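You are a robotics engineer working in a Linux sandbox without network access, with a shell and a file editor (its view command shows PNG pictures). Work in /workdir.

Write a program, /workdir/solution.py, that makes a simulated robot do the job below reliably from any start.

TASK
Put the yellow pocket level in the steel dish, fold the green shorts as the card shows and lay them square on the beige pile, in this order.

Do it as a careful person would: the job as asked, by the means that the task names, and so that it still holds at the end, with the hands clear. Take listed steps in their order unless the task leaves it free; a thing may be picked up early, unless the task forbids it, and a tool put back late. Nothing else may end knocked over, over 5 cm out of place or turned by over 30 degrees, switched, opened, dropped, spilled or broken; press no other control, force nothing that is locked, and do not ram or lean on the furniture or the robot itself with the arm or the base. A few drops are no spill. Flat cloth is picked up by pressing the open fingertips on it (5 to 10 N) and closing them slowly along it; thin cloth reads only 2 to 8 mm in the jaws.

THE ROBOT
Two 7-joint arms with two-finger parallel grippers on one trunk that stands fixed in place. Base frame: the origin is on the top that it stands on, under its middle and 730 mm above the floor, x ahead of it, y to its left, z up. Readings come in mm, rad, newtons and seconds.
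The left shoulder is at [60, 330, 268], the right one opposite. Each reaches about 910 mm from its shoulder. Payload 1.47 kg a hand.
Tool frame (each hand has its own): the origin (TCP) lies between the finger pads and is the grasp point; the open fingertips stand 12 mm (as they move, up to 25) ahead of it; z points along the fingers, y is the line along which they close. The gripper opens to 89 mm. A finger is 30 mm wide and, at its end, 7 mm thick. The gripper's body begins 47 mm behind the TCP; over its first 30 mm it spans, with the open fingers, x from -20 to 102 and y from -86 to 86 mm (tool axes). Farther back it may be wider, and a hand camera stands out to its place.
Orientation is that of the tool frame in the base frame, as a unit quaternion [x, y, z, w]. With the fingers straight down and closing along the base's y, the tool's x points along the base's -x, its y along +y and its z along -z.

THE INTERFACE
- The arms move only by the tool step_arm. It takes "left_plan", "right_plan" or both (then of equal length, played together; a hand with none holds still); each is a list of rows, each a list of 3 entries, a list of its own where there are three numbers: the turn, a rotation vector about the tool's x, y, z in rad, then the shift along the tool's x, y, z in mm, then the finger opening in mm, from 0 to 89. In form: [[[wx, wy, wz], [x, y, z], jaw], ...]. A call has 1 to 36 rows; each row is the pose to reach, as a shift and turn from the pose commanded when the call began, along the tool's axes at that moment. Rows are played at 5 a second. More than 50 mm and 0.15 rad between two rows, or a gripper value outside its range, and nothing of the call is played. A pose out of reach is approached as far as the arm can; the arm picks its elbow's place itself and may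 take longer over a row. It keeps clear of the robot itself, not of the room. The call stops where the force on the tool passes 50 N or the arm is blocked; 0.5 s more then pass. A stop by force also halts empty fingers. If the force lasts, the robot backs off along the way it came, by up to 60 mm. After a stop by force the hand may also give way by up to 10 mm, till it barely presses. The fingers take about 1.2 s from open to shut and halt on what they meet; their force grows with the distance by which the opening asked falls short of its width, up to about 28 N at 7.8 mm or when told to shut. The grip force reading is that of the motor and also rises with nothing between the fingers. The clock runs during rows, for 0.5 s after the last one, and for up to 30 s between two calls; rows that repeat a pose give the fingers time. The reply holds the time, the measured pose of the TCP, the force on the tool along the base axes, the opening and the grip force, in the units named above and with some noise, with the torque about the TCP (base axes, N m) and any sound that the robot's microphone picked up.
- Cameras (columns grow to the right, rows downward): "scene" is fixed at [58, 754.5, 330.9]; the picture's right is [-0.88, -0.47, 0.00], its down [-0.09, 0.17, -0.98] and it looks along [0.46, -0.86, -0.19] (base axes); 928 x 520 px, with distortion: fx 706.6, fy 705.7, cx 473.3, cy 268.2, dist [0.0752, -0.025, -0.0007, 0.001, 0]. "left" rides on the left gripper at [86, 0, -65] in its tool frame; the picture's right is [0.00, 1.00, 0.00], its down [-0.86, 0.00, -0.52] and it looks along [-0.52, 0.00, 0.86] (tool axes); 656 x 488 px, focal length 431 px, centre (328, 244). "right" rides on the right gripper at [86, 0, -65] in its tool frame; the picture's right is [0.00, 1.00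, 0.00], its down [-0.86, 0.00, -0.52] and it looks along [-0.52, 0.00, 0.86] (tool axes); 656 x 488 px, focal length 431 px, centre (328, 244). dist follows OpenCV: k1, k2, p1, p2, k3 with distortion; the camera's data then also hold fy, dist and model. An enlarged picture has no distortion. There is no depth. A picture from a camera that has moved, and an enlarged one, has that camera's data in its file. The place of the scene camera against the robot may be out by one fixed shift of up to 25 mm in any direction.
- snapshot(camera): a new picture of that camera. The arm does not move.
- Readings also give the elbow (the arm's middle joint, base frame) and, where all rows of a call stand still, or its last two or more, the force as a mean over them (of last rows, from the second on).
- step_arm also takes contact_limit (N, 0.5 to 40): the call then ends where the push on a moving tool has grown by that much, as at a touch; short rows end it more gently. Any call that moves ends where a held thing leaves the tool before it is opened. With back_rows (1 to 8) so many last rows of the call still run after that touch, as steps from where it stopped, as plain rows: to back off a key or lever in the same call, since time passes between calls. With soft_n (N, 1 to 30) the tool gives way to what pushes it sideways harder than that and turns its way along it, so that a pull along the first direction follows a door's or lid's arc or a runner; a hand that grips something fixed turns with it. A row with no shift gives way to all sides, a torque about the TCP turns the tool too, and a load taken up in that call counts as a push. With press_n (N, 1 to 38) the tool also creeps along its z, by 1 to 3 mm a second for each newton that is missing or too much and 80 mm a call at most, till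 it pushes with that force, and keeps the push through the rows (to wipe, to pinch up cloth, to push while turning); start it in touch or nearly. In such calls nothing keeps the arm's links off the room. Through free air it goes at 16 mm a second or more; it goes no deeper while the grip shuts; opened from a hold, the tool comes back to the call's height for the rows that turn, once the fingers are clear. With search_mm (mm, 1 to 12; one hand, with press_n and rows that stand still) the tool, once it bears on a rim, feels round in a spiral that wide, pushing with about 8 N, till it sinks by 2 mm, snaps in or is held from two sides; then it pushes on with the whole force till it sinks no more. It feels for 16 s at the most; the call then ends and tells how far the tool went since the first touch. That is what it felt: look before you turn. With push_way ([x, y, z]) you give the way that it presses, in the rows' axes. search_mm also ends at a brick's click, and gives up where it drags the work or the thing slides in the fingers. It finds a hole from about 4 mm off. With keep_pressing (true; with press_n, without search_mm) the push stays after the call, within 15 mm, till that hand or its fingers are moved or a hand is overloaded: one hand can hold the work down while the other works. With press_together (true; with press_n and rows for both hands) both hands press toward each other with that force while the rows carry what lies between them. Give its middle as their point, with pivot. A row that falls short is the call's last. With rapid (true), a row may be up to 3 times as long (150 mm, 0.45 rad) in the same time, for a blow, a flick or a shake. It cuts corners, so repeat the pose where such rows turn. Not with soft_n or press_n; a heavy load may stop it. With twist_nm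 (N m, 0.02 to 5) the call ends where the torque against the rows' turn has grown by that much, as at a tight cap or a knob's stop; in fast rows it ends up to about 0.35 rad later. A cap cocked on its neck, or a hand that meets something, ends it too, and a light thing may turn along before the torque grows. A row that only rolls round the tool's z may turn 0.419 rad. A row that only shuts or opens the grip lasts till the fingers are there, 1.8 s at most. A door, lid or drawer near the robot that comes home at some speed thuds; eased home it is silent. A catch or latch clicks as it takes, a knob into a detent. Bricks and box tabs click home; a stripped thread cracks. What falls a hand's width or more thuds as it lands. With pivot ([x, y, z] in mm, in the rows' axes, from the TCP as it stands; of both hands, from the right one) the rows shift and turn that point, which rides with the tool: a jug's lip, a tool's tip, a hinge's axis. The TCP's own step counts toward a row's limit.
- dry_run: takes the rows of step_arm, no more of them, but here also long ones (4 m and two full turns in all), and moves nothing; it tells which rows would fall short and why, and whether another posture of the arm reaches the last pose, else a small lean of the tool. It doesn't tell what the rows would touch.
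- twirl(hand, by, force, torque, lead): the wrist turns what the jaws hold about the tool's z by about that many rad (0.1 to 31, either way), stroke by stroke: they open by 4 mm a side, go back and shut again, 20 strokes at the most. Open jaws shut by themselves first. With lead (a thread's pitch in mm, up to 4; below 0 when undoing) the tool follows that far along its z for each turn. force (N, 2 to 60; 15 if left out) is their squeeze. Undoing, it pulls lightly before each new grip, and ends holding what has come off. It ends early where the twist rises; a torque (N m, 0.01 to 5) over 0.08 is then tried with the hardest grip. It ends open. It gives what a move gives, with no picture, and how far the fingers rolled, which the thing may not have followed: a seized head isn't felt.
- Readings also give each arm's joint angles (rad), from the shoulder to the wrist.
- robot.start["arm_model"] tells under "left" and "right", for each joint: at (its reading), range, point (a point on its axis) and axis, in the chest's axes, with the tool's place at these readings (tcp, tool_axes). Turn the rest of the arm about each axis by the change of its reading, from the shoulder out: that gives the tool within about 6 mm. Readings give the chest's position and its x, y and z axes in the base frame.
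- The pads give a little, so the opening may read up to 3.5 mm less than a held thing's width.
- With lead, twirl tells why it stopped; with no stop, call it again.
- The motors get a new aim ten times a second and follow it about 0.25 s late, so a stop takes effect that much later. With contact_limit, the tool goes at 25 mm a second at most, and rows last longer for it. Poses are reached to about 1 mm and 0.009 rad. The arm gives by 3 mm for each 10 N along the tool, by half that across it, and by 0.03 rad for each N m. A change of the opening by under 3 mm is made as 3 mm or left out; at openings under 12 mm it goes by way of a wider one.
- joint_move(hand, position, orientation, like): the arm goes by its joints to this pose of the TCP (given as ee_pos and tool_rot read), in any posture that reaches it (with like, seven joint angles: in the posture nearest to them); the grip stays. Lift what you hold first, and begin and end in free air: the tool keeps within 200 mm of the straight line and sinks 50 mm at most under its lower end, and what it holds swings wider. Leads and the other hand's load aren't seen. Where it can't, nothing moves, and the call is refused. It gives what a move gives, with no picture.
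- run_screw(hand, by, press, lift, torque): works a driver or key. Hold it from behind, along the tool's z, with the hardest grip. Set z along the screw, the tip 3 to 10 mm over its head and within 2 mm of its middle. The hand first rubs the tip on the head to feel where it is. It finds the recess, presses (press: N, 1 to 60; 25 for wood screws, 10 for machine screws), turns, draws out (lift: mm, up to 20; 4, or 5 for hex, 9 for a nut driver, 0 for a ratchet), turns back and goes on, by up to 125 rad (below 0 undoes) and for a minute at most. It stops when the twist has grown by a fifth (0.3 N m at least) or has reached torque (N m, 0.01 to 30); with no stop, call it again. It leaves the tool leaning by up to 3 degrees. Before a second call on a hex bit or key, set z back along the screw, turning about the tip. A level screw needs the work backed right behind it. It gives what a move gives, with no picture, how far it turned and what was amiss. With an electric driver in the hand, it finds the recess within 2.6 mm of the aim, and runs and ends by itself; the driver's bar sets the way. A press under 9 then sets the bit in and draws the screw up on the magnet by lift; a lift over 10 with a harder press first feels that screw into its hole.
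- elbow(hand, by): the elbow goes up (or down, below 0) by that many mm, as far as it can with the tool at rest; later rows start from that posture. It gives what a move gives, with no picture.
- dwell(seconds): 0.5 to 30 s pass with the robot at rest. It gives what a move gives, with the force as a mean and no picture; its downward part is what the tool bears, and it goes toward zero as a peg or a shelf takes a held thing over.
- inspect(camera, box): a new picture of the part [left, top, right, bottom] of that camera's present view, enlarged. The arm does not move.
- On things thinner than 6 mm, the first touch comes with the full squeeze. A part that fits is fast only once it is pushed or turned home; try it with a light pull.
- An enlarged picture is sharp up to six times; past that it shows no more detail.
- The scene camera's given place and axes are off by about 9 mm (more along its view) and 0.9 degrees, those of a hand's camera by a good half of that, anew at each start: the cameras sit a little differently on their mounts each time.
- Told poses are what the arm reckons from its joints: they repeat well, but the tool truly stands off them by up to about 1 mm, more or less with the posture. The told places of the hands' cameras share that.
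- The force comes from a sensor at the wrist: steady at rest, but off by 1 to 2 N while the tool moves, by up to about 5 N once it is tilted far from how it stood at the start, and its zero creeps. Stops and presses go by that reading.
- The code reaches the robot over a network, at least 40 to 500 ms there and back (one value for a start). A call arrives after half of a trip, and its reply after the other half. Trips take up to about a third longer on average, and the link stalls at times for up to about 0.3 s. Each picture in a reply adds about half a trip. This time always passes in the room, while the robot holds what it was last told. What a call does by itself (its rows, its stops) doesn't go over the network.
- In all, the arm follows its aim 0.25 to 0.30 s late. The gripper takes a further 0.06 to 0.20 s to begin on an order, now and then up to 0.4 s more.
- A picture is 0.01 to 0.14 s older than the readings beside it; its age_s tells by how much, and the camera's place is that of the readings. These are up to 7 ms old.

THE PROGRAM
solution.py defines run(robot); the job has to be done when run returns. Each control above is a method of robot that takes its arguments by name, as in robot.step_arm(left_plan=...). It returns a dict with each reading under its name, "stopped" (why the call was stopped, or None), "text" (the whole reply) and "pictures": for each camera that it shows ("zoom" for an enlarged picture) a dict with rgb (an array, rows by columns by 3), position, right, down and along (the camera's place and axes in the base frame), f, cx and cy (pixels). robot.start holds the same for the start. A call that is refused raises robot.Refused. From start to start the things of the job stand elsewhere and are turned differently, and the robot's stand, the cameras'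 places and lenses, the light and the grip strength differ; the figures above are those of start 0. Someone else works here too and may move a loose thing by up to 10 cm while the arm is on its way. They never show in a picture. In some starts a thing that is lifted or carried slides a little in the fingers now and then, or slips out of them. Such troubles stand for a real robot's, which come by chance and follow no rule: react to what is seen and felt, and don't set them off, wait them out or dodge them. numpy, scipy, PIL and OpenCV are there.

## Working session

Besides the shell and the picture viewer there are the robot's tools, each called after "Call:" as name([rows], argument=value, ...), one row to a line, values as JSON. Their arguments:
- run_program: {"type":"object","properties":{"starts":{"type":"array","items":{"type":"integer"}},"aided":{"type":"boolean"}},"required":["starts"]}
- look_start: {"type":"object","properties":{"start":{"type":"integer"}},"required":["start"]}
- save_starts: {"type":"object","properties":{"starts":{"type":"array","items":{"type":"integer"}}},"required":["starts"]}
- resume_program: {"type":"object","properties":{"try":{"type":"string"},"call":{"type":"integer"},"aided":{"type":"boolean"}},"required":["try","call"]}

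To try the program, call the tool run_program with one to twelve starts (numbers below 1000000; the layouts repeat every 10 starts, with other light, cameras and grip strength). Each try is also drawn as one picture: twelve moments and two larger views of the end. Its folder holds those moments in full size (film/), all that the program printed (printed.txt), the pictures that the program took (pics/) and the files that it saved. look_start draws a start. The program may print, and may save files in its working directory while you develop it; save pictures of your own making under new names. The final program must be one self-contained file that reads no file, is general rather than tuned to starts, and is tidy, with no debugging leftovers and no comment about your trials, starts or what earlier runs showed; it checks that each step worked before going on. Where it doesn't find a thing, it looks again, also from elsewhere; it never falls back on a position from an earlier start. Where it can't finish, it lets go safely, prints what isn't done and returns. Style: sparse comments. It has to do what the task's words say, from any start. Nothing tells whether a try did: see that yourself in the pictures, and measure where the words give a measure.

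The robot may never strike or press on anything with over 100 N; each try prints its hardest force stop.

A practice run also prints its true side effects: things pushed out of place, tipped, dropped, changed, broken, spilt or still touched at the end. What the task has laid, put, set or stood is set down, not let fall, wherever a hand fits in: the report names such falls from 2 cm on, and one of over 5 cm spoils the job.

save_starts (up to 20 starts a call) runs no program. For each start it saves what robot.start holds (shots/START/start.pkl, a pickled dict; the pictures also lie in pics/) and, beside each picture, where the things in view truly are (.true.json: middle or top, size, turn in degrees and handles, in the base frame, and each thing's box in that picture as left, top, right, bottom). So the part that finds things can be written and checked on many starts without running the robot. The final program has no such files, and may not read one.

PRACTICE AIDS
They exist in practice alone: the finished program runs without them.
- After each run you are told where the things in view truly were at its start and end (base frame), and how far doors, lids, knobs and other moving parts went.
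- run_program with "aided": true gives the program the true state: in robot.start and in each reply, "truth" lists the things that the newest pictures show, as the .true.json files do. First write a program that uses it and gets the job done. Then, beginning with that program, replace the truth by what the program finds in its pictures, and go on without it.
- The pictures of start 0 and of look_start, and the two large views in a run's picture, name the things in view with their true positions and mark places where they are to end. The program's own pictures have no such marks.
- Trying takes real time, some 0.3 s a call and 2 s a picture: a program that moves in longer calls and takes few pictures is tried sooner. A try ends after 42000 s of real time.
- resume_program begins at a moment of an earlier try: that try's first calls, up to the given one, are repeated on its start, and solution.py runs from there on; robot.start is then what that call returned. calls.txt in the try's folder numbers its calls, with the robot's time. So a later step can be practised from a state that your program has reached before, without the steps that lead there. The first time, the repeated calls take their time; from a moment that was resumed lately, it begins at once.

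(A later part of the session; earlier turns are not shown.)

View /workdir/tmp/a.png

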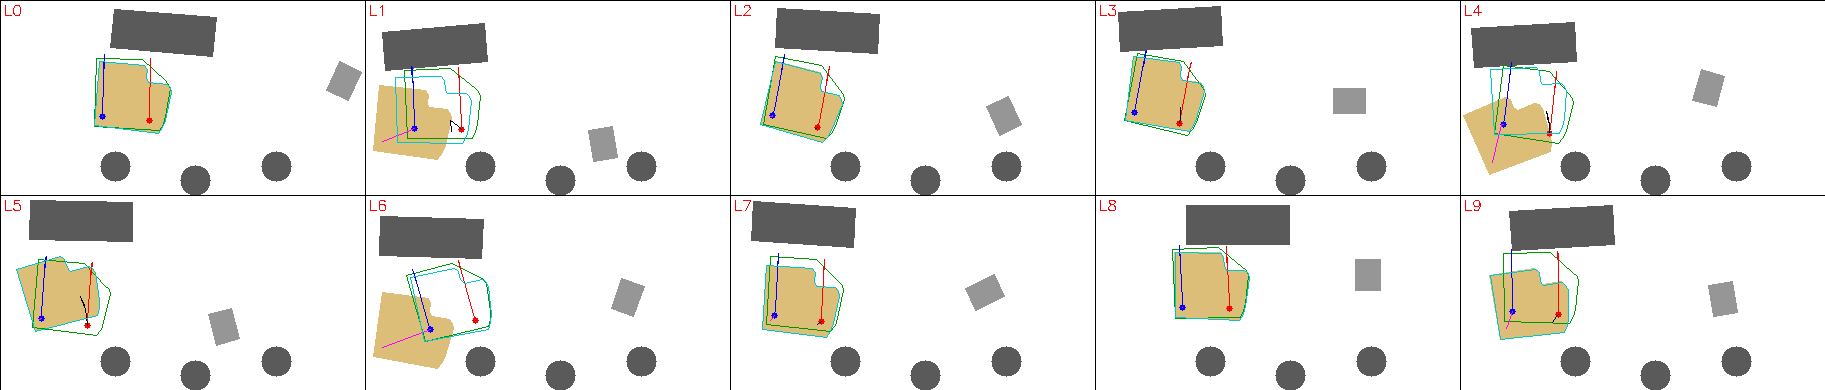

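```bash
cd /workdir; wc -l src/*.py; cat src/a_geo.py src/b_see.py
```

```text
  142 src/a_geo.py
  158 src/b_see.py
  112 src/c_cloth.py
  244 src/d_arms.py
  191 src/e_site.py
  584 src/f_job.py
    6 src/variants.py
  102 src/z_dev.py
 1539 total
"""Puts the pocket level in the dish, then spreads and folds the shorts and lays them on the pile.

Lengths are in mm and angles in degrees, in the robot's base frame.
"""
from collections import namedtuple
from contextlib import suppress

import cv2
import numpy as np
from scipy.optimize import least_squares
from scipy.spatial import cKDTree
from scipy.spatial.transform import Rotation as Rot

HANDS = ("left", "right")
OTHER = {"left": "right", "right": "left"}
SIDE = {"left": 1.0, "right": -1.0}
CAMERA_AT = np.array([86.0, 0.0, -65.0])
CAMERA_TILT = 31.15
WRIST, WRIST_OFFSET, WRIST_RANGE = 247.0, 76.0, (142.0, 638.0)
DOWN = np.array([0.0, 0.0, -1.0])
OPEN = 89.0
SAFE = 300.0
WORK_DEPTH = 590.0
PATIENCE = 1400.0  # seconds after which the shorts are not taken up anew

LEVEL = np.array([80.0, 18.0, 31.0])
DISH = np.array([130.0, 100.0, 20.0])
CARD = np.array([160.0, 420.0])
CARD_LEAN, CARD_TOP = 0.62, 260.0
PILE_TOP = 32.0
HOLD = 48.0
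# Outline of a folded pair from the corner where its two folds meet: x toward the waistband, y to the left.
FOLDED = np.array([[0, 0], [-12, -265], [15, -281], [45, -290], [160, -306], [180, -300], [193, -286], [193, -210],
                   [212, -201], [248, -200], [264, -188], [266, 0]], float)
FOLDED_BOX = np.array([[-7.0, -304.0], [266.0, 4.0]])
# Where the left hand holds the folded shorts, the way of a pull that doesn't turn them, and how soon they fall in behind any other.
FOLD_GRIP = np.array([40.0, -32.0])
DRAG_WAY, DRAG_LENGTH = 129.0, 190.0
# By how much the folded shorts lag behind the hands when laid down, and when the right hand pushes them round.
LAY_LAG, PUSH_LAG = 3.0, 17.0


class Trouble(Exception):
    """A step did not come out as it should; the job can be taken up again."""


# Geometry

def wrap(deg):
    return (deg + 180.0) % 360.0 - 180.0


def norm(v):
    return np.linalg.norm(v, axis=-1)


def unit(v):
    v = np.asarray(v, float)
    return v / (norm(v) + 1e-12)


def perp(v):
    return np.array([-v[1], v[0]])


def angle(v):
    return float(np.degrees(np.arctan2(v[1], v[0])))


def way(deg):
    return np.array([np.cos(np.radians(deg)), np.sin(np.radians(deg))])


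def at(xy, z):
    return np.array([xy[0], xy[1], z], float)


def turn(axis, deg):
    return Rot.from_euler(axis, deg, degrees=True).as_matrix()


def tool(heading):
    """Fingers straight down, with the camera on the `heading` side."""
    return turn("z", heading) @ np.diag([1.0, -1.0, -1.0])


def swung(R, toward, deg):
    """R with the fingertips swung toward a level direction."""
    return Rot.from_rotvec(np.radians(deg) * at(-perp(unit(toward)), 0)).as_matrix() @ R


def split(R):
    """The heading of a tool orientation and the rotation vector that swings it from straight down."""
    swing = Rot.align_vectors([R[:, 2]], [DOWN])[0]
    return angle(swing.inv().apply(R[:, 0])), swing.as_rotvec()


class Frame:
    """A place and a direction on the table."""

    def __init__(self, origin, yaw):
        self.origin, self.yaw = np.array(origin[:2], float), float(yaw)
        self.axes = np.array([way(yaw), way(yaw + 90)])

    def out(self, local):
        return self.origin + np.asarray(local, float) @ self.axes

    def into(self, points):
        return (np.asarray(points, float) - self.origin) @ self.axes.T

    def beyond(self, points, size):
        """Signed distance of points from a box of that size centred here."""
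        q = np.abs(self.into(points)) - np.asarray(size)[:2] / 2
        return norm(np.maximum(q, 0)) + np.minimum(q.max(-1), 0)


def resampled(polygon, step=2.0):
    ring = np.vstack([polygon, polygon[:1]])
    s = np.r_[0, np.cumsum(norm(np.diff(ring, axis=0)))]
    t = np.arange(0, s[-1], step)
    return np.stack([np.interp(t, s, ring[:, k]) for k in (0, 1)], 1)


def area(polygon):
    return cv2.contourArea(np.float32(polygon), True)


def middle(polygon):
    m = cv2.moments(np.float32(polygon))
    return np.array([m["m10"], m["m01"]]) / m["m00"]


def fitted(shape, outline, guess):
    """The frame near `guess` in which a shape lies best on an outline, and the typical distance left."""
    tree, points = cKDTree(outline), resampled(shape, 6.0)

    def miss(p):
        return tree.query(Frame(p[:2], p[2]).out(points))[0]

    fit = least_squares(miss, [*guess.origin, guess.yaw], loss="soft_l1", f_scale=3.0, x_scale=[1, 1, 0.3], max_nfev=60)
    return Frame(fit.x[:2], fit.x[2]), float(np.mean(fit.fun))


# Pictures

class View:
    """A hand camera's picture, with its colours taken relative to the bare table."""

    def __init__(self, picture, shift=(0, 0)):
        self.rgb = np.asarray(picture["rgb"])
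        self.R = np.array([picture["right"], picture["down"], picture["along"]], float)
        self.pos = picture["position"] + np.asarray(shift) @ self.R[:2]
        self.f = float(picture["f"])
        self.c = np.array([picture["cx"], picture["cy"]], float) - 0.5
        im = cv2.GaussianBlur(self.rgb.astype(np.float32), (0, 0), 1.0) + 6
        red, blue, light = np.log(im[..., 0] / im[..., 1]), np.log(im[..., 2] / im[..., 1]), im.mean(-1)
        plain = (np.abs(red) < 0.25) & (np.abs(blue) < 0.25) & (light < 250)
        if plain.sum() < 500:
            plain[:] = True
        plain &= light >= np.percentile(light[plain], 60)
        self.red, self.blue = red - np.median(red[plain]), blue - np.median(blue[plain])
        self.light = light / np.median(light[plain])

    def green(self):
        shade = np.clip(-self.blue - 0.4, 0, 1)
        return ((-self.red - 0.4 * self.blue > 0.1) & (self.red < 0.06 * shade - 0.005) & (self.blue < -0.09)
                & (self.light > 0.2 + 0.12 * self.blue))

    def beige(self):
        return (self.red > 0.03) & (self.blue < -0.1) & (self.blue > -0.75) & (self.light > 0.25)

    def yellow(self):
        return (self.blue < -0.75) & (self.light > 0.3) & ((self.red > 0.03) | (self.light > 0.45))

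    def pixel(self, points):
        q = (np.asarray(points, float) - self.pos) @ self.R.T
        return q[..., :2] / np.maximum(q[..., 2:], 1e-3) * self.f + self.c

    def shows(self, points, z, margin=4):
        px = self.pixel(np.c_[points, np.full(len(points), z)])
        return (px > margin).all(1) & (px < np.array(self.rgb.shape[1::-1]) - 1 - margin).all(1)

    def ray(self, px):
        d = (np.asarray(px, float) - self.c) / self.f
        return np.concatenate([d, np.ones_like(d[..., :1])], -1) @ self.R

    def on_level(self, px, z):
        d = self.ray(px)
        return (self.pos + d * (z - self.pos[2]) / np.minimum(d[..., 2:], -0.1))[..., :2]

    def from_above(self, image, grid, z):
        px = self.pixel(np.dstack([grid, np.full(grid.shape[:2], z)])).astype(np.float32)
        return cv2.remap(image.astype(np.float32), px[..., 0], px[..., 1], cv2.INTER_LINEAR, borderMode=cv2.BORDER_REPLICATE)

    def outlines(self, mask, z):
        """Counter-clockwise outlines of a mask's patches as they lie at height z, the largest first."""
        mask = cv2.morphologyEx(mask.astype(np.uint8), cv2.MORPH_OPEN, np.ones((3, 3)))
        mask = cv2.morphologyEx(mask, cv2.MORPH_CLOSE, np.ones((5, 5)))
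        found = []
        for contour in cv2.findContours(mask, cv2.RETR_EXTERNAL, cv2.CHAIN_APPROX_NONE)[0]:
            if cv2.contourArea(contour) > 60:
                outline = resampled(self.on_level(contour[:, 0], z))
                found.append(outline if area(outline) > 0 else outline[::-1])
        return sorted(found, key=area, reverse=True)


def grid_about(centre, half, step):
    s = np.arange(-half, half + step / 2, step)
    return np.asarray(centre[:2]) + np.dstack(np.meshgrid(s, s))


def find_level(view):
    strong = view.yellow()
    if strong.sum() < 60:
        return None
    lit = view.light > 0.55 * np.percentile(view.light[strong], 90)
    glossy = (view.red > 0.05) & (view.blue < -0.3)
    for mask in ((strong | glossy) & lit, strong & lit):
        labels = cv2.connectedComponents(cv2.morphologyEx(mask.astype(np.uint8), cv2.MORPH_CLOSE, np.ones((7, 7))))[1]
        seeded = np.flatnonzero(np.bincount(labels[strong & lit & (view.red < 0.22)]) > 40)
        for outline in view.outlines(np.isin(labels, seeded[seeded > 0]), LEVEL[2] * 0.6):
            centre, size, yaw = cv2.minAreaRect(np.float32(outline))
            if 62 < max(size) < 118 and 11 < min(size) < 52 and centre[0] > -50 and view.shows(outline, LEVEL[2] * 0.6).all():
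                return Frame(centre, yaw if size[0] > size[1] else yaw + 90)
    return None


def find_dish(view, centre, half):
    """The rectangle of the dish's size whose four sides stand out most from a plain surround."""
    step = 2.0
    grid = grid_about(centre, half + 100, step)
    grey = cv2.GaussianBlur(view.from_above(np.log(view.light), grid, DISH[2]), (0, 0), 0.8)
    slope = np.dstack([cv2.Sobel(grey, cv2.CV_32F, 1, 0), cv2.Sobel(grey, cv2.CV_32F, 0, 1)]) / 8
    slope *= view.shows(grid.reshape(-1, 2), DISH[2]).reshape(grey.shape + (1,))
    tinted = view.from_above(view.green() | view.beige(), grid, DISH[2])
    around = grid_about((0, 0), 100, step)

    def mean_over(image, where):
        return cv2.matchTemplate(np.float32(image), np.float32(where / where.sum()), cv2.TM_CCORR)

    best = 0.0, None
    for yaw in range(0, 180, 5):
        frame = Frame((0, 0), yaw)
        local, off = frame.into(around), frame.beyond(around, DISH)
        sides = []
        for k in (0, 1):
            across = np.minimum(np.abs(slope @ frame.axes[k]), 0.2)
            for sign in (1, -1):
                side = (np.abs(sign * local[..., k] - DISH[k] / 2 + 1) < 4) & (np.abs(local[..., 1 - k]) < DISH[1 - k] / 2 - 12)
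                sides.append(mean_over(across, side))
        score = np.prod(np.maximum(sides, 1e-4), axis=0) ** 0.25
        score -= mean_over(np.minimum(norm(slope), 0.2), (off > 14) & (off < 26)) + 0.1 * mean_over(tinted, off < 0)
        r, c = np.unravel_index(np.argmax(score), score.shape)
        if score[r, c] > best[0]:
            best = score[r, c], Frame(grid[r + len(around) // 2, c + len(around) // 2], yaw)
    log("   dish score %.3f" % best[0])  #dev
    return best[1] if best[0] > 0.07 and norm(best[1].origin) > 110 else None


def find_pile(view):
    for outline in view.outlines(view.beige(), PILE_TOP)[:3]:
        if not 45000 < area(outline) < 90000:
            continue
        guesses = [Frame(middle(outline) - Frame((0, 0), yaw).out(middle(FOLDED)), yaw) for yaw in range(0, 360, 45)]
        frame, miss = min((fitted(FOLDED, outline, guess) for guess in guesses), key=lambda fit: fit[1])
        log("   pile miss %.1f" % miss)  #dev
        if miss < 9:
            return Frame(frame.origin, wrap(frame.yaw))
    return None


def find_card(views):
    """The footprint of the leaning card, from its lines of print."""
    rays = []
    for view in views:
        light = view.rgb.astype(np.float32).mean(-1) + 6
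        paper = cv2.morphologyEx(light, cv2.MORPH_CLOSE, np.ones((1, 9)))
        tinted = cv2.dilate((view.blue < -0.2).astype(np.uint8), np.ones((9, 9))) > 0
        white, depth = (paper * view.light > 0.4 * light) & ~tinted, 1 - light / paper
        ink = white & (depth > max(0.1, 6 * np.median(depth[white]) if white.any() else 0))
        dense = cv2.blur(ink.astype(np.float32), (31, 25)) > 0.08
        count, labels = cv2.connectedComponents(dense.astype(np.uint8))
        for label in range(1, count):
            px = np.argwhere(ink & (labels == label))[:, ::-1]
            if len(px) > 600 and np.ptp(view.on_level(px, 0), axis=0).max() > 210 and view.on_level(px, 0)[:, 0].min() > 300:
                rays.append((view, px))
    if not rays:
        return None
    view, px = max(rays, key=lambda found: len(found[1]))
    low = view.on_level(px, 15)
    rays = [(view, px) for view, px in rays if abs(np.median(view.on_level(px, 15)[:, 1]) - np.median(low[:, 1])) < 0.7 * CARD[1]]
    yaw = max(np.arange(-30, 30, 0.5), key=lambda a: (np.histogram(low @ way(a), np.arange(0, 1200, 3))[0] ** 2).sum())
    front = np.percentile(low @ way(yaw), 1) - 15
    normal, along = at(way(yaw), -CARD_LEAN), []
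    for view, px in rays:
        d = view.ray(px)
        along.append((view.pos + d * ((front - view.pos @ normal) / (d @ normal))[:, None])[:, :2] @ way(yaw + 90))
    right = min(np.percentile(a, 0.5) for a in along) - 25
    return Frame(Frame((0, 0), yaw).out(np.array([front, right]) + CARD / 2), yaw)
```

```bash
cd /workdir; cat src/c_cloth.py src/d_arms.py
```

```text
# The shorts' outline

Corner = namedtuple("Corner", "point ahead behind")  # with the ways of its two edges, counter-clockwise


def shorts_in(view, z=6, least=20000):
    outlines = view.outlines(view.green(), z)
    return outlines[0] if outlines and area(outlines[0]) > least else None


def bends(outline, k=12):
    a, b = outline - np.roll(outline, k, 0), np.roll(outline, -k, 0) - outline
    return np.degrees(np.arctan2(a[:, 0] * b[:, 1] - a[:, 1] * b[:, 0], (a * b).sum(1)))


def corner_at(outline, i):
    ahead, behind = (unit(np.diff(outline.take([i + 4 * s, i + 25 * s], 0, mode="wrap"), axis=0)[0]) for s in (1, -1))
    return Corner(outline[i], ahead, behind)


def corner_near(outline, point, reach=25):
    near = norm(outline - point) < reach
    return corner_at(outline, int(np.argmax(np.where(near, bends(outline), -999)))) if near.any() else None


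def outermost(outline, direction):
    return corner_near(outline, outline[np.argmax(outline @ way(direction))])


def sharp_bends(outline, least=38):
    bend = bends(outline)
    return np.flatnonzero((bend > least) & (bend >= np.max([np.roll(bend, k) for k in range(-10, 11)], axis=0)))


def bow(outline, i, j):
    """How far the outline between two of its points lies inside their chord."""
    part = outline.take(np.arange(i, i + (j - i) % len(outline) + 1), 0, mode="wrap")
    return (part - outline[i]) @ perp(unit(outline[j] - outline[i]))


def crotch(outline):
    """The way in which the gap between the legs opens, if one shows."""
    hull = np.sort(cv2.convexHull(np.float32(outline), returnPoints=False).ravel())
    i, j = max(zip(hull, np.roll(hull, -1)), key=lambda ends: bow(outline, *ends).max())
    return perp(unit(outline[i] - outline[j])) if bow(outline, i, j).max() > 85 else None


def find_waist(outline, direction):
    """The corners, counter-clockwise, of a waistband that lies open on one side of the outline."""
    bend, n, legs, best = bends(outline), len(outline), crotch(outline), None
    for i in sharp_bends(outline, 30):
        for j in sharp_bends(outline, 30):
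            chord = outline[j] - outline[i]
            inward = perp(unit(chord))
            if not 295 < norm(chord) < 380 or inward @ way(direction) > -0.7 or legs is not None and inward @ legs < 0.72:
                continue
            sag = np.abs(bow(outline, i, j)).max()
            seams = min(unit(outline[(i - 55) % n] - outline[i]) @ inward, unit(outline[(j + 55) % n] - outline[j]) @ inward)
            score = bend[i] + bend[j] - sag
            if sag < 42 and seams > 0.7 and (best is None or score > best[0]):
                best = score, (corner_at(outline, i), corner_at(outline, j))


def inside(outline, points):
    contour = np.float32(outline)
    return np.array([cv2.pointPolygonTest(contour, (float(x), float(y)), False) > 0 for x, y in points])


def inner_hems(view, body, seam=0.0):
    """The legs' inner hem corners, left then right, in a frame on the waistband that points away from the legs."""
    along, across = np.arange(-540.0, -340.0, 2.0), seam + np.arange(-130.0, 131.0, 2.0)
    grid = body.out(np.dstack(np.meshgrid(along, across, indexing="ij")))
    cloth = cv2.medianBlur((view.from_above(view.green(), grid, 4) > 0.5).astype(np.uint8), 5) > 0
    ends = np.where(cloth.any(0), along[cloth.argmax(0)], 0)
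    hem = max(np.percentile(ends[side], 20) for side in (across > seam + 40, across < seam - 40))
    bare = across[ends > hem + 34]
    runs = [run for run in np.split(bare, np.flatnonzero(np.diff(bare) > 3) + 1) if len(run)]
    gap = min(runs, key=lambda run: np.abs(run - seam).min()) if runs else [seam]
    strips = [(ends[np.abs(across - edge - side * 26) < 12], edge) for side, edge in ((1, gap[-1]), (-1, gap[0]))]
    if hem > -385 or not all(len(strip) and np.median(strip) < -385 for strip, _ in strips):
        return None
    return np.array([[np.median(strip), edge] for strip, edge in strips])


def folded_edge(outline, yaw):
    """A frame on the far end of the straight edge of shorts that lie leg on leg, pointing to the waist."""
    frame = Frame(middle(outline), yaw)
    for _ in range(4):
        local = frame.into(outline)
        top = np.percentile(local[:, 0], 94)
        stations = np.arange(top - 260, top - 40, 10)
        edge = [local[np.abs(local[:, 0] - s) < 5, 1].max(initial=-500) for s in stations]
        slope, offset = np.polyfit(stations, edge, 1)
        frame = Frame(frame.out([top, offset + slope * top]), frame.yaw + np.degrees(np.arctan(slope)))
    return frame


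def span_at(local, x):
    """The right and left ends of an outline's cross-section."""
    band = local[np.abs(local[:, 0] - x) < 8, 1]
    return (band.min(), band.max()) if len(band) else (0.0, 0.0)


def untidiness(outline, pile):
    """By about how many mm an outline misses that of a pair folded neatly on the pile; below 0 if it doesn't."""
    local = pile.into(outline)
    proud = np.array([FOLDED_BOX[0] - local.min(0), local.max(0) - FOLDED_BOX[1]])
    frame, miss = fitted(FOLDED, outline, pile)
    log("   proud", proud.ravel(), "size", proud.sum(0), "turn %.1f miss %.1f" % (wrap(frame.yaw - pile.yaw), miss))  #dev
    return max(proud.max() - 16, -proud.min() - 22, np.abs(proud.sum(0)).max() - 19, 3 * (abs(wrap(frame.yaw - pile.yaw)) - 7), 3 * (miss - 9))


# The arms

class Chain:
    """One arm's joints and reach."""

    def __init__(self, start, hand):
        model, chest = start["arm_model"][hand], np.array(start["chest position"], float)
        self.side, self.home, self.range = SIDE[hand], np.array(model["at"]), np.array(model["range"])
        self.points = np.array(model["point"]) + chest
        self.axes = np.array([unit(axis) for axis in model["axis"]])
        self.tcp, self.R = np.array(model["tcp"]) + chest, Rot.from_matrix(np.array(model["tool_axes"]).T).as_matrix()
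        self.shoulder = self.points[0]

    def forward(self, q):
        R, t = np.eye(3), np.zeros(3)
        for joint, point in zip(Rot.from_rotvec(self.axes * (q - self.home)[:, None]).as_matrix(), self.points):
            t = t + R @ (point - joint @ point)
            R = R @ joint
        return R @ self.tcp + t, R @ self.R

    def bearing(self, p):
        d = np.asarray(p)[..., :2] - self.shoulder[:2]
        return np.degrees(np.arctan2(d[..., 1], d[..., 0]))

    def spin(self, p, heading):
        """About what the last joint reads."""
        return wrap(heading - self.bearing(p))

    def posture(self, p, R):
        """Joint angles with the elbow up."""
        wrist = p - WRIST * R[:, 2]
        rest = self.side * np.radians([-self.bearing(wrist), 0, 0, 0, 0, 0, self.spin(wrist, split(R)[0])]) + [0, -0.2, 0, 1.7, 0, 1.3, 0]
        low, high = self.range[:, 0] + 0.06, self.range[:, 1] - 0.06
        rest = np.clip(rest, low + 0.01, high - 0.01)

        def miss(q):
            tcp, axes = self.forward(q)
            return np.r_[tcp - p, 300 * Rot.from_matrix(axes.T @ R).as_rotvec(), (q - rest) * [0.5, 0.02, 60, 0.02, 0.1, 0.02, 0.05]]

        return least_squares(miss, rest, bounds=(low, high), max_nfev=60).x

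    def excess(self, p, pointing):
        """By how much the wrist would be too far from the shoulder or, below 0, too near to it."""
        d = p - WRIST * pointing - self.shoulder
        along = (d * pointing).sum(-1, keepdims=True)
        far = np.hypot(along[..., 0], norm(d - along * pointing) - WRIST_OFFSET) - WRIST_RANGE[1]
        near = norm(d[..., :2]) - WRIST_OFFSET * np.abs(pointing[..., 2]) - WRIST_RANGE[0] + np.maximum(0, 0.15 * d[..., 2])
        return np.where(far > 0, far, np.minimum(near, 0))

    def leaning(self, p, R):
        """The orientation nearest to R with which the arm reaches p."""
        sign, out = np.sign(self.excess(p, R[:, 2])), p[:2] - self.shoulder[:2]
        if sign == 0:
            return R
        low, high = 0.0, 62.0
        for _ in range(8):
            mid = (low + high) / 2
            low, high = (mid, high) if sign * self.excess(p, swung(R, out, sign * mid)[:, 2]) > 0 else (low, mid)
        return swung(R, out, sign * high)


def aimed(eye, heading):
    """The tool pose that puts its camera at `eye`, looking straight down."""
    R = tool(heading) @ turn("y", CAMERA_TILT)
    return eye - R @ CAMERA_AT, R


def parking(hand):
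    return np.array([300, SIDE[hand] * 440, 400]), tool(0), OPEN


class Arms:
    """Moves in the base frame. A goal maps hands to (position, orientation, jaw); None or nothing keeps what is."""

    def __init__(self, robot):
        self.robot, self.last = robot, robot.start
        self.chain = {hand: Chain(robot.start, hand) for hand in HANDS}
        self.jaw = {hand: min(self.gap(hand), OPEN) for hand in HANDS}
        self.told = {hand: self.measured(hand) for hand in HANDS}
        self.wanted = {hand: self.told[hand][1] for hand in HANDS}
        self.camera_shift = {hand: np.zeros(2) for hand in HANDS}

    def measured(self, hand):
        return np.array(self.last[hand + "_ee_pos"], float), Rot.from_quat(self.last[hand + "_tool_rot"]).as_matrix()

    def pos(self, hand):
        return self.told[hand][0].copy()

    def gap(self, hand):
        return float(self.last[hand + "_finger_gap"])

    def force(self, hand):
        return np.array(self.last[hand + "_force"], float)

    def holds(self, hand):
        return self.jaw[hand] == 0 and self.gap(hand) > 1.5

    def look(self, hand):
        return View(self.robot.snapshot(camera=hand)["pictures"][hand], self.camera_shift[hand])

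    def plans(self, poses):
        plans = {}
        for hand, rows in poses.items():
            (p0, R0), last, plan = self.told[hand], np.zeros(3), []
            for p, R, jaw in rows:
                short = Rot.from_matrix(R0.T @ R).as_rotvec()
                last = min((short, short - 2 * np.pi * unit(short)), key=lambda by: norm(by - last))
                plan.append([last.tolist(), (R0.T @ (p - p0)).tolist(), float(jaw)])
            plans[hand + "_plan"] = plan
        return plans

    def play(self, poses, **options):
        """Plays rows of (position, orientation, jaw) and tells whether they were all reached."""
        while any(poses.values()):
            count = min(next((i for i, row in enumerate(rows[:36]) if i and Rot.from_matrix(self.told[hand][1].T @ row[1]).magnitude() > 2.7), 36)
                        for hand, rows in poses.items())
            part, poses = {hand: rows[:count] for hand, rows in poses.items()}, {hand: rows[count:] for hand, rows in poses.items()}
            self.last = self.robot.step_arm(**self.plans(part), **options)
            reached = not self.last["stopped"] and "out of reach" not in self.last["text"]
            if not reached: log("   !!", self.last["stopped"], *[l for l in self.last["text"].split("\n") if "reach" in l][:3])  #dev
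            for hand, rows in part.items():
                p, R, self.jaw[hand] = rows[-1]
                self.told[hand] = (p, R) if reached and "press_n" not in options else self.measured(hand)
            if not reached:
                return False
        return True

    def leg(self, hand, start, end, count):
        """Rows between two poses, turning the way round that the last joint allows."""
        chain, rows = self.chain[hand], []
        ends = []
        for p, R, jaw in (start, end):
            heading, swing = split(R)
            wrist = p - WRIST * R[:, 2]
            ends.append(np.r_[p, chain.bearing(wrist) + chain.spin(wrist, heading), swing, jaw])
        for v in np.linspace(*ends, count + 1):
            rows.append((v[:3], chain.leaning(v[:3], Rot.from_rotvec(v[4:7]).as_matrix() @ tool(v[3])), v[7]))
        return rows

    def route(self, goals, step, most_turn):
        """The rows that lead through the goals, and the orientations asked for at the end."""
        hands = sorted({hand for goal in goals for hand in goal})
        asked = {hand: (self.pos(hand), self.wanted[hand], self.jaw[hand]) for hand in hands}
        now, poses = {}, {hand: [] for hand in hands}
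        for hand, (p, R, jaw) in asked.items():
            astray = Rot.from_matrix(self.told[hand][1].T @ self.chain[hand].leaning(p, R)).magnitude() > 0.012
            now[hand] = (p, self.told[hand][1] if astray else R, jaw)
        for goal in goals:
            asked = {hand: [old if new is None else np.array(new, float) for old, new in zip(asked[hand], (*goal.get(hand, ()), None, None, None))]
                     for hand in hands}
            asked = {h: (np.array([*v[0][:2], max(v[0][2], -99 if most_turn == 0.5 else ghost_floor(self, h))]), *v[1:]) for h, v in asked.items()}  #dev
            count = max(1, int(np.ceil(max(norm(asked[hand][0] - now[hand][0]) for hand in hands) / step)))
            for _ in range(12):
                legs = {hand: self.leg(hand, now[hand], asked[hand], count) for hand in hands}
                worst = max(Rot.from_matrix(a[1].T @ b[1]).magnitude() for rows in legs.values() for a, b in zip(rows, rows[1:]))
                if worst <= most_turn:
                    break
                count = min(int(np.ceil(count * worst / most_turn)), 100)
            for hand in hands:
                poses[hand] += legs[hand][1:]
            now = asked
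        return poses, {hand: asked[hand][1] for hand in hands}

    def go(self, *goals, step=48.0, hold=0, **options):
        poses, asked = self.route(goals, step, 0.38 if options.get("rapid") else 0.135)
        self.wanted.update(asked)
        return self.play({hand: rows + rows[-1:] * hold for hand, rows in poses.items()}, **options)

    def take_stock(self, hands):
        """After a press the hands are not quite where they were told to be; this is for when they are in free air again."""
        for hand in hands:
            self.told[hand] = self.measured(hand)[0], self.told[hand][1]

    def lower(self, hand, z, limit):
        """Goes down to a height, or till a touch is felt twice at the same place."""
        free = self.force(hand)[2]
        for _ in range(5):
            before = self.pos(hand)[2]
            if self.go({hand: (at(self.pos(hand), z),)}, contact_limit=limit):
                return
            if not self.last["stopped"]:
                break
            if before - self.pos(hand)[2] < 3:
                return
        # Close to its own shoulder the arm only gets down in plain rows.
        while self.pos(hand)[2] > z + 1 and self.force(hand)[2] < free + limit / 2:
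            if not self.go({hand: (at(self.pos(hand), max(z, self.pos(hand)[2] - 6)),)}, hold=1):
                return

    def reaches(self, *goals):
        poses = self.route(goals, 130, 0.5)[0]
        try:
            text = self.robot.dry_run(**self.plans({hand: rows[:36] for hand, rows in poses.items()}))["text"]
        except self.robot.Refused:
            return True
        if "short" in text: log("   ??", text.replace("\n", " / ")[:330])  #dev
        return "short" not in text

    def ready_for(self, *goals):
        """Whether the hands can go on through the goals, if need be after a change of posture."""
        if self.reaches(*goals):
            return True
        for hand in goals[0]:
            self.jump(hand, self.pos(hand), self.wanted[hand])
        return self.reaches(*goals)

    def swing(self, hand, p, R):
        """Goes by the joints and tells whether the arm has ended in its usual posture."""
        lean = self.chain[hand].leaning(p, R)
        usual = self.chain[hand].posture(p, lean)
        self.last = self.robot.joint_move(hand=hand, position=p.tolist(), orientation=Rot.from_matrix(lean).as_quat().tolist(), like=usual.tolist())
        self.told[hand], self.wanted[hand] = self.measured(hand), R
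        if np.abs(usual - self.last[hand + "_joint angles"])[:5].max() > 0.5: log("   !! posture", hand, np.degrees(usual).round(), np.degrees(self.last[hand + "_joint angles"]).round())  #dev
        return np.abs(usual - self.last[hand + "_joint angles"])[:5].max() < 1.0

    def jump(self, hand, p, R):
        with suppress(self.robot.Refused):
            if not self.swing(hand, p, R):
                self.swing(hand, *parking(hand)[:2])
                self.swing(hand, p, R)
        if norm(self.pos(hand) - p) >= 10: log("   !! refused jump", hand, p)  #dev
        return norm(self.pos(hand) - p) < 10

    def away(self, hand, p, R, distance, by):
        return norm(self.pos(hand) - p) > distance or Rot.from_matrix(self.wanted[hand].T @ R).magnitude() > by

    def travel(self, goal):
        """Takes empty hands to their goals; long ways lead over a safe height and end in a fresh posture."""
        far = [hand for hand, (p, R, _) in goal.items() if self.away(hand, p, R, 130, 0.6)]
        heights = {hand: SAFE if hand in far else p[2] for hand, (p, _, _) in goal.items()}
        rise = {hand: (at(self.pos(hand), z), None, goal[hand][2]) for hand, z in heights.items() if self.pos(hand)[2] < min(z, SAFE) - 20}
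        if rise:
            self.go(rise, step=100, hold=1, rapid=True)
        across = {hand: (at(goal[hand][0], max(goal[hand][0][2], SAFE)), goal[hand][1]) for hand in far}
        for _ in range(2):
            across = {hand: pose for hand, pose in across.items() if self.pos(hand)[2] < 110 or not self.jump(hand, *pose)}
        if across and not self.go(across):
            raise Trouble("a hand can't get to its place")
        rest = {hand: (p, R, jaw) for hand, (p, R, jaw) in goal.items() if self.away(hand, p, R, 4, 0.02) or jaw != self.jaw[hand]}
        if rest and not self.go(rest, step=100, hold=1, rapid=True):
            raise Trouble("a hand can't get to its place")
        log("   q", *[(h[0], np.degrees(self.last[h + "_joint angles"]).round().astype(int).tolist()) for h in goal if abs(self.pos(h)[2] - 400) > 2])  #dev
```

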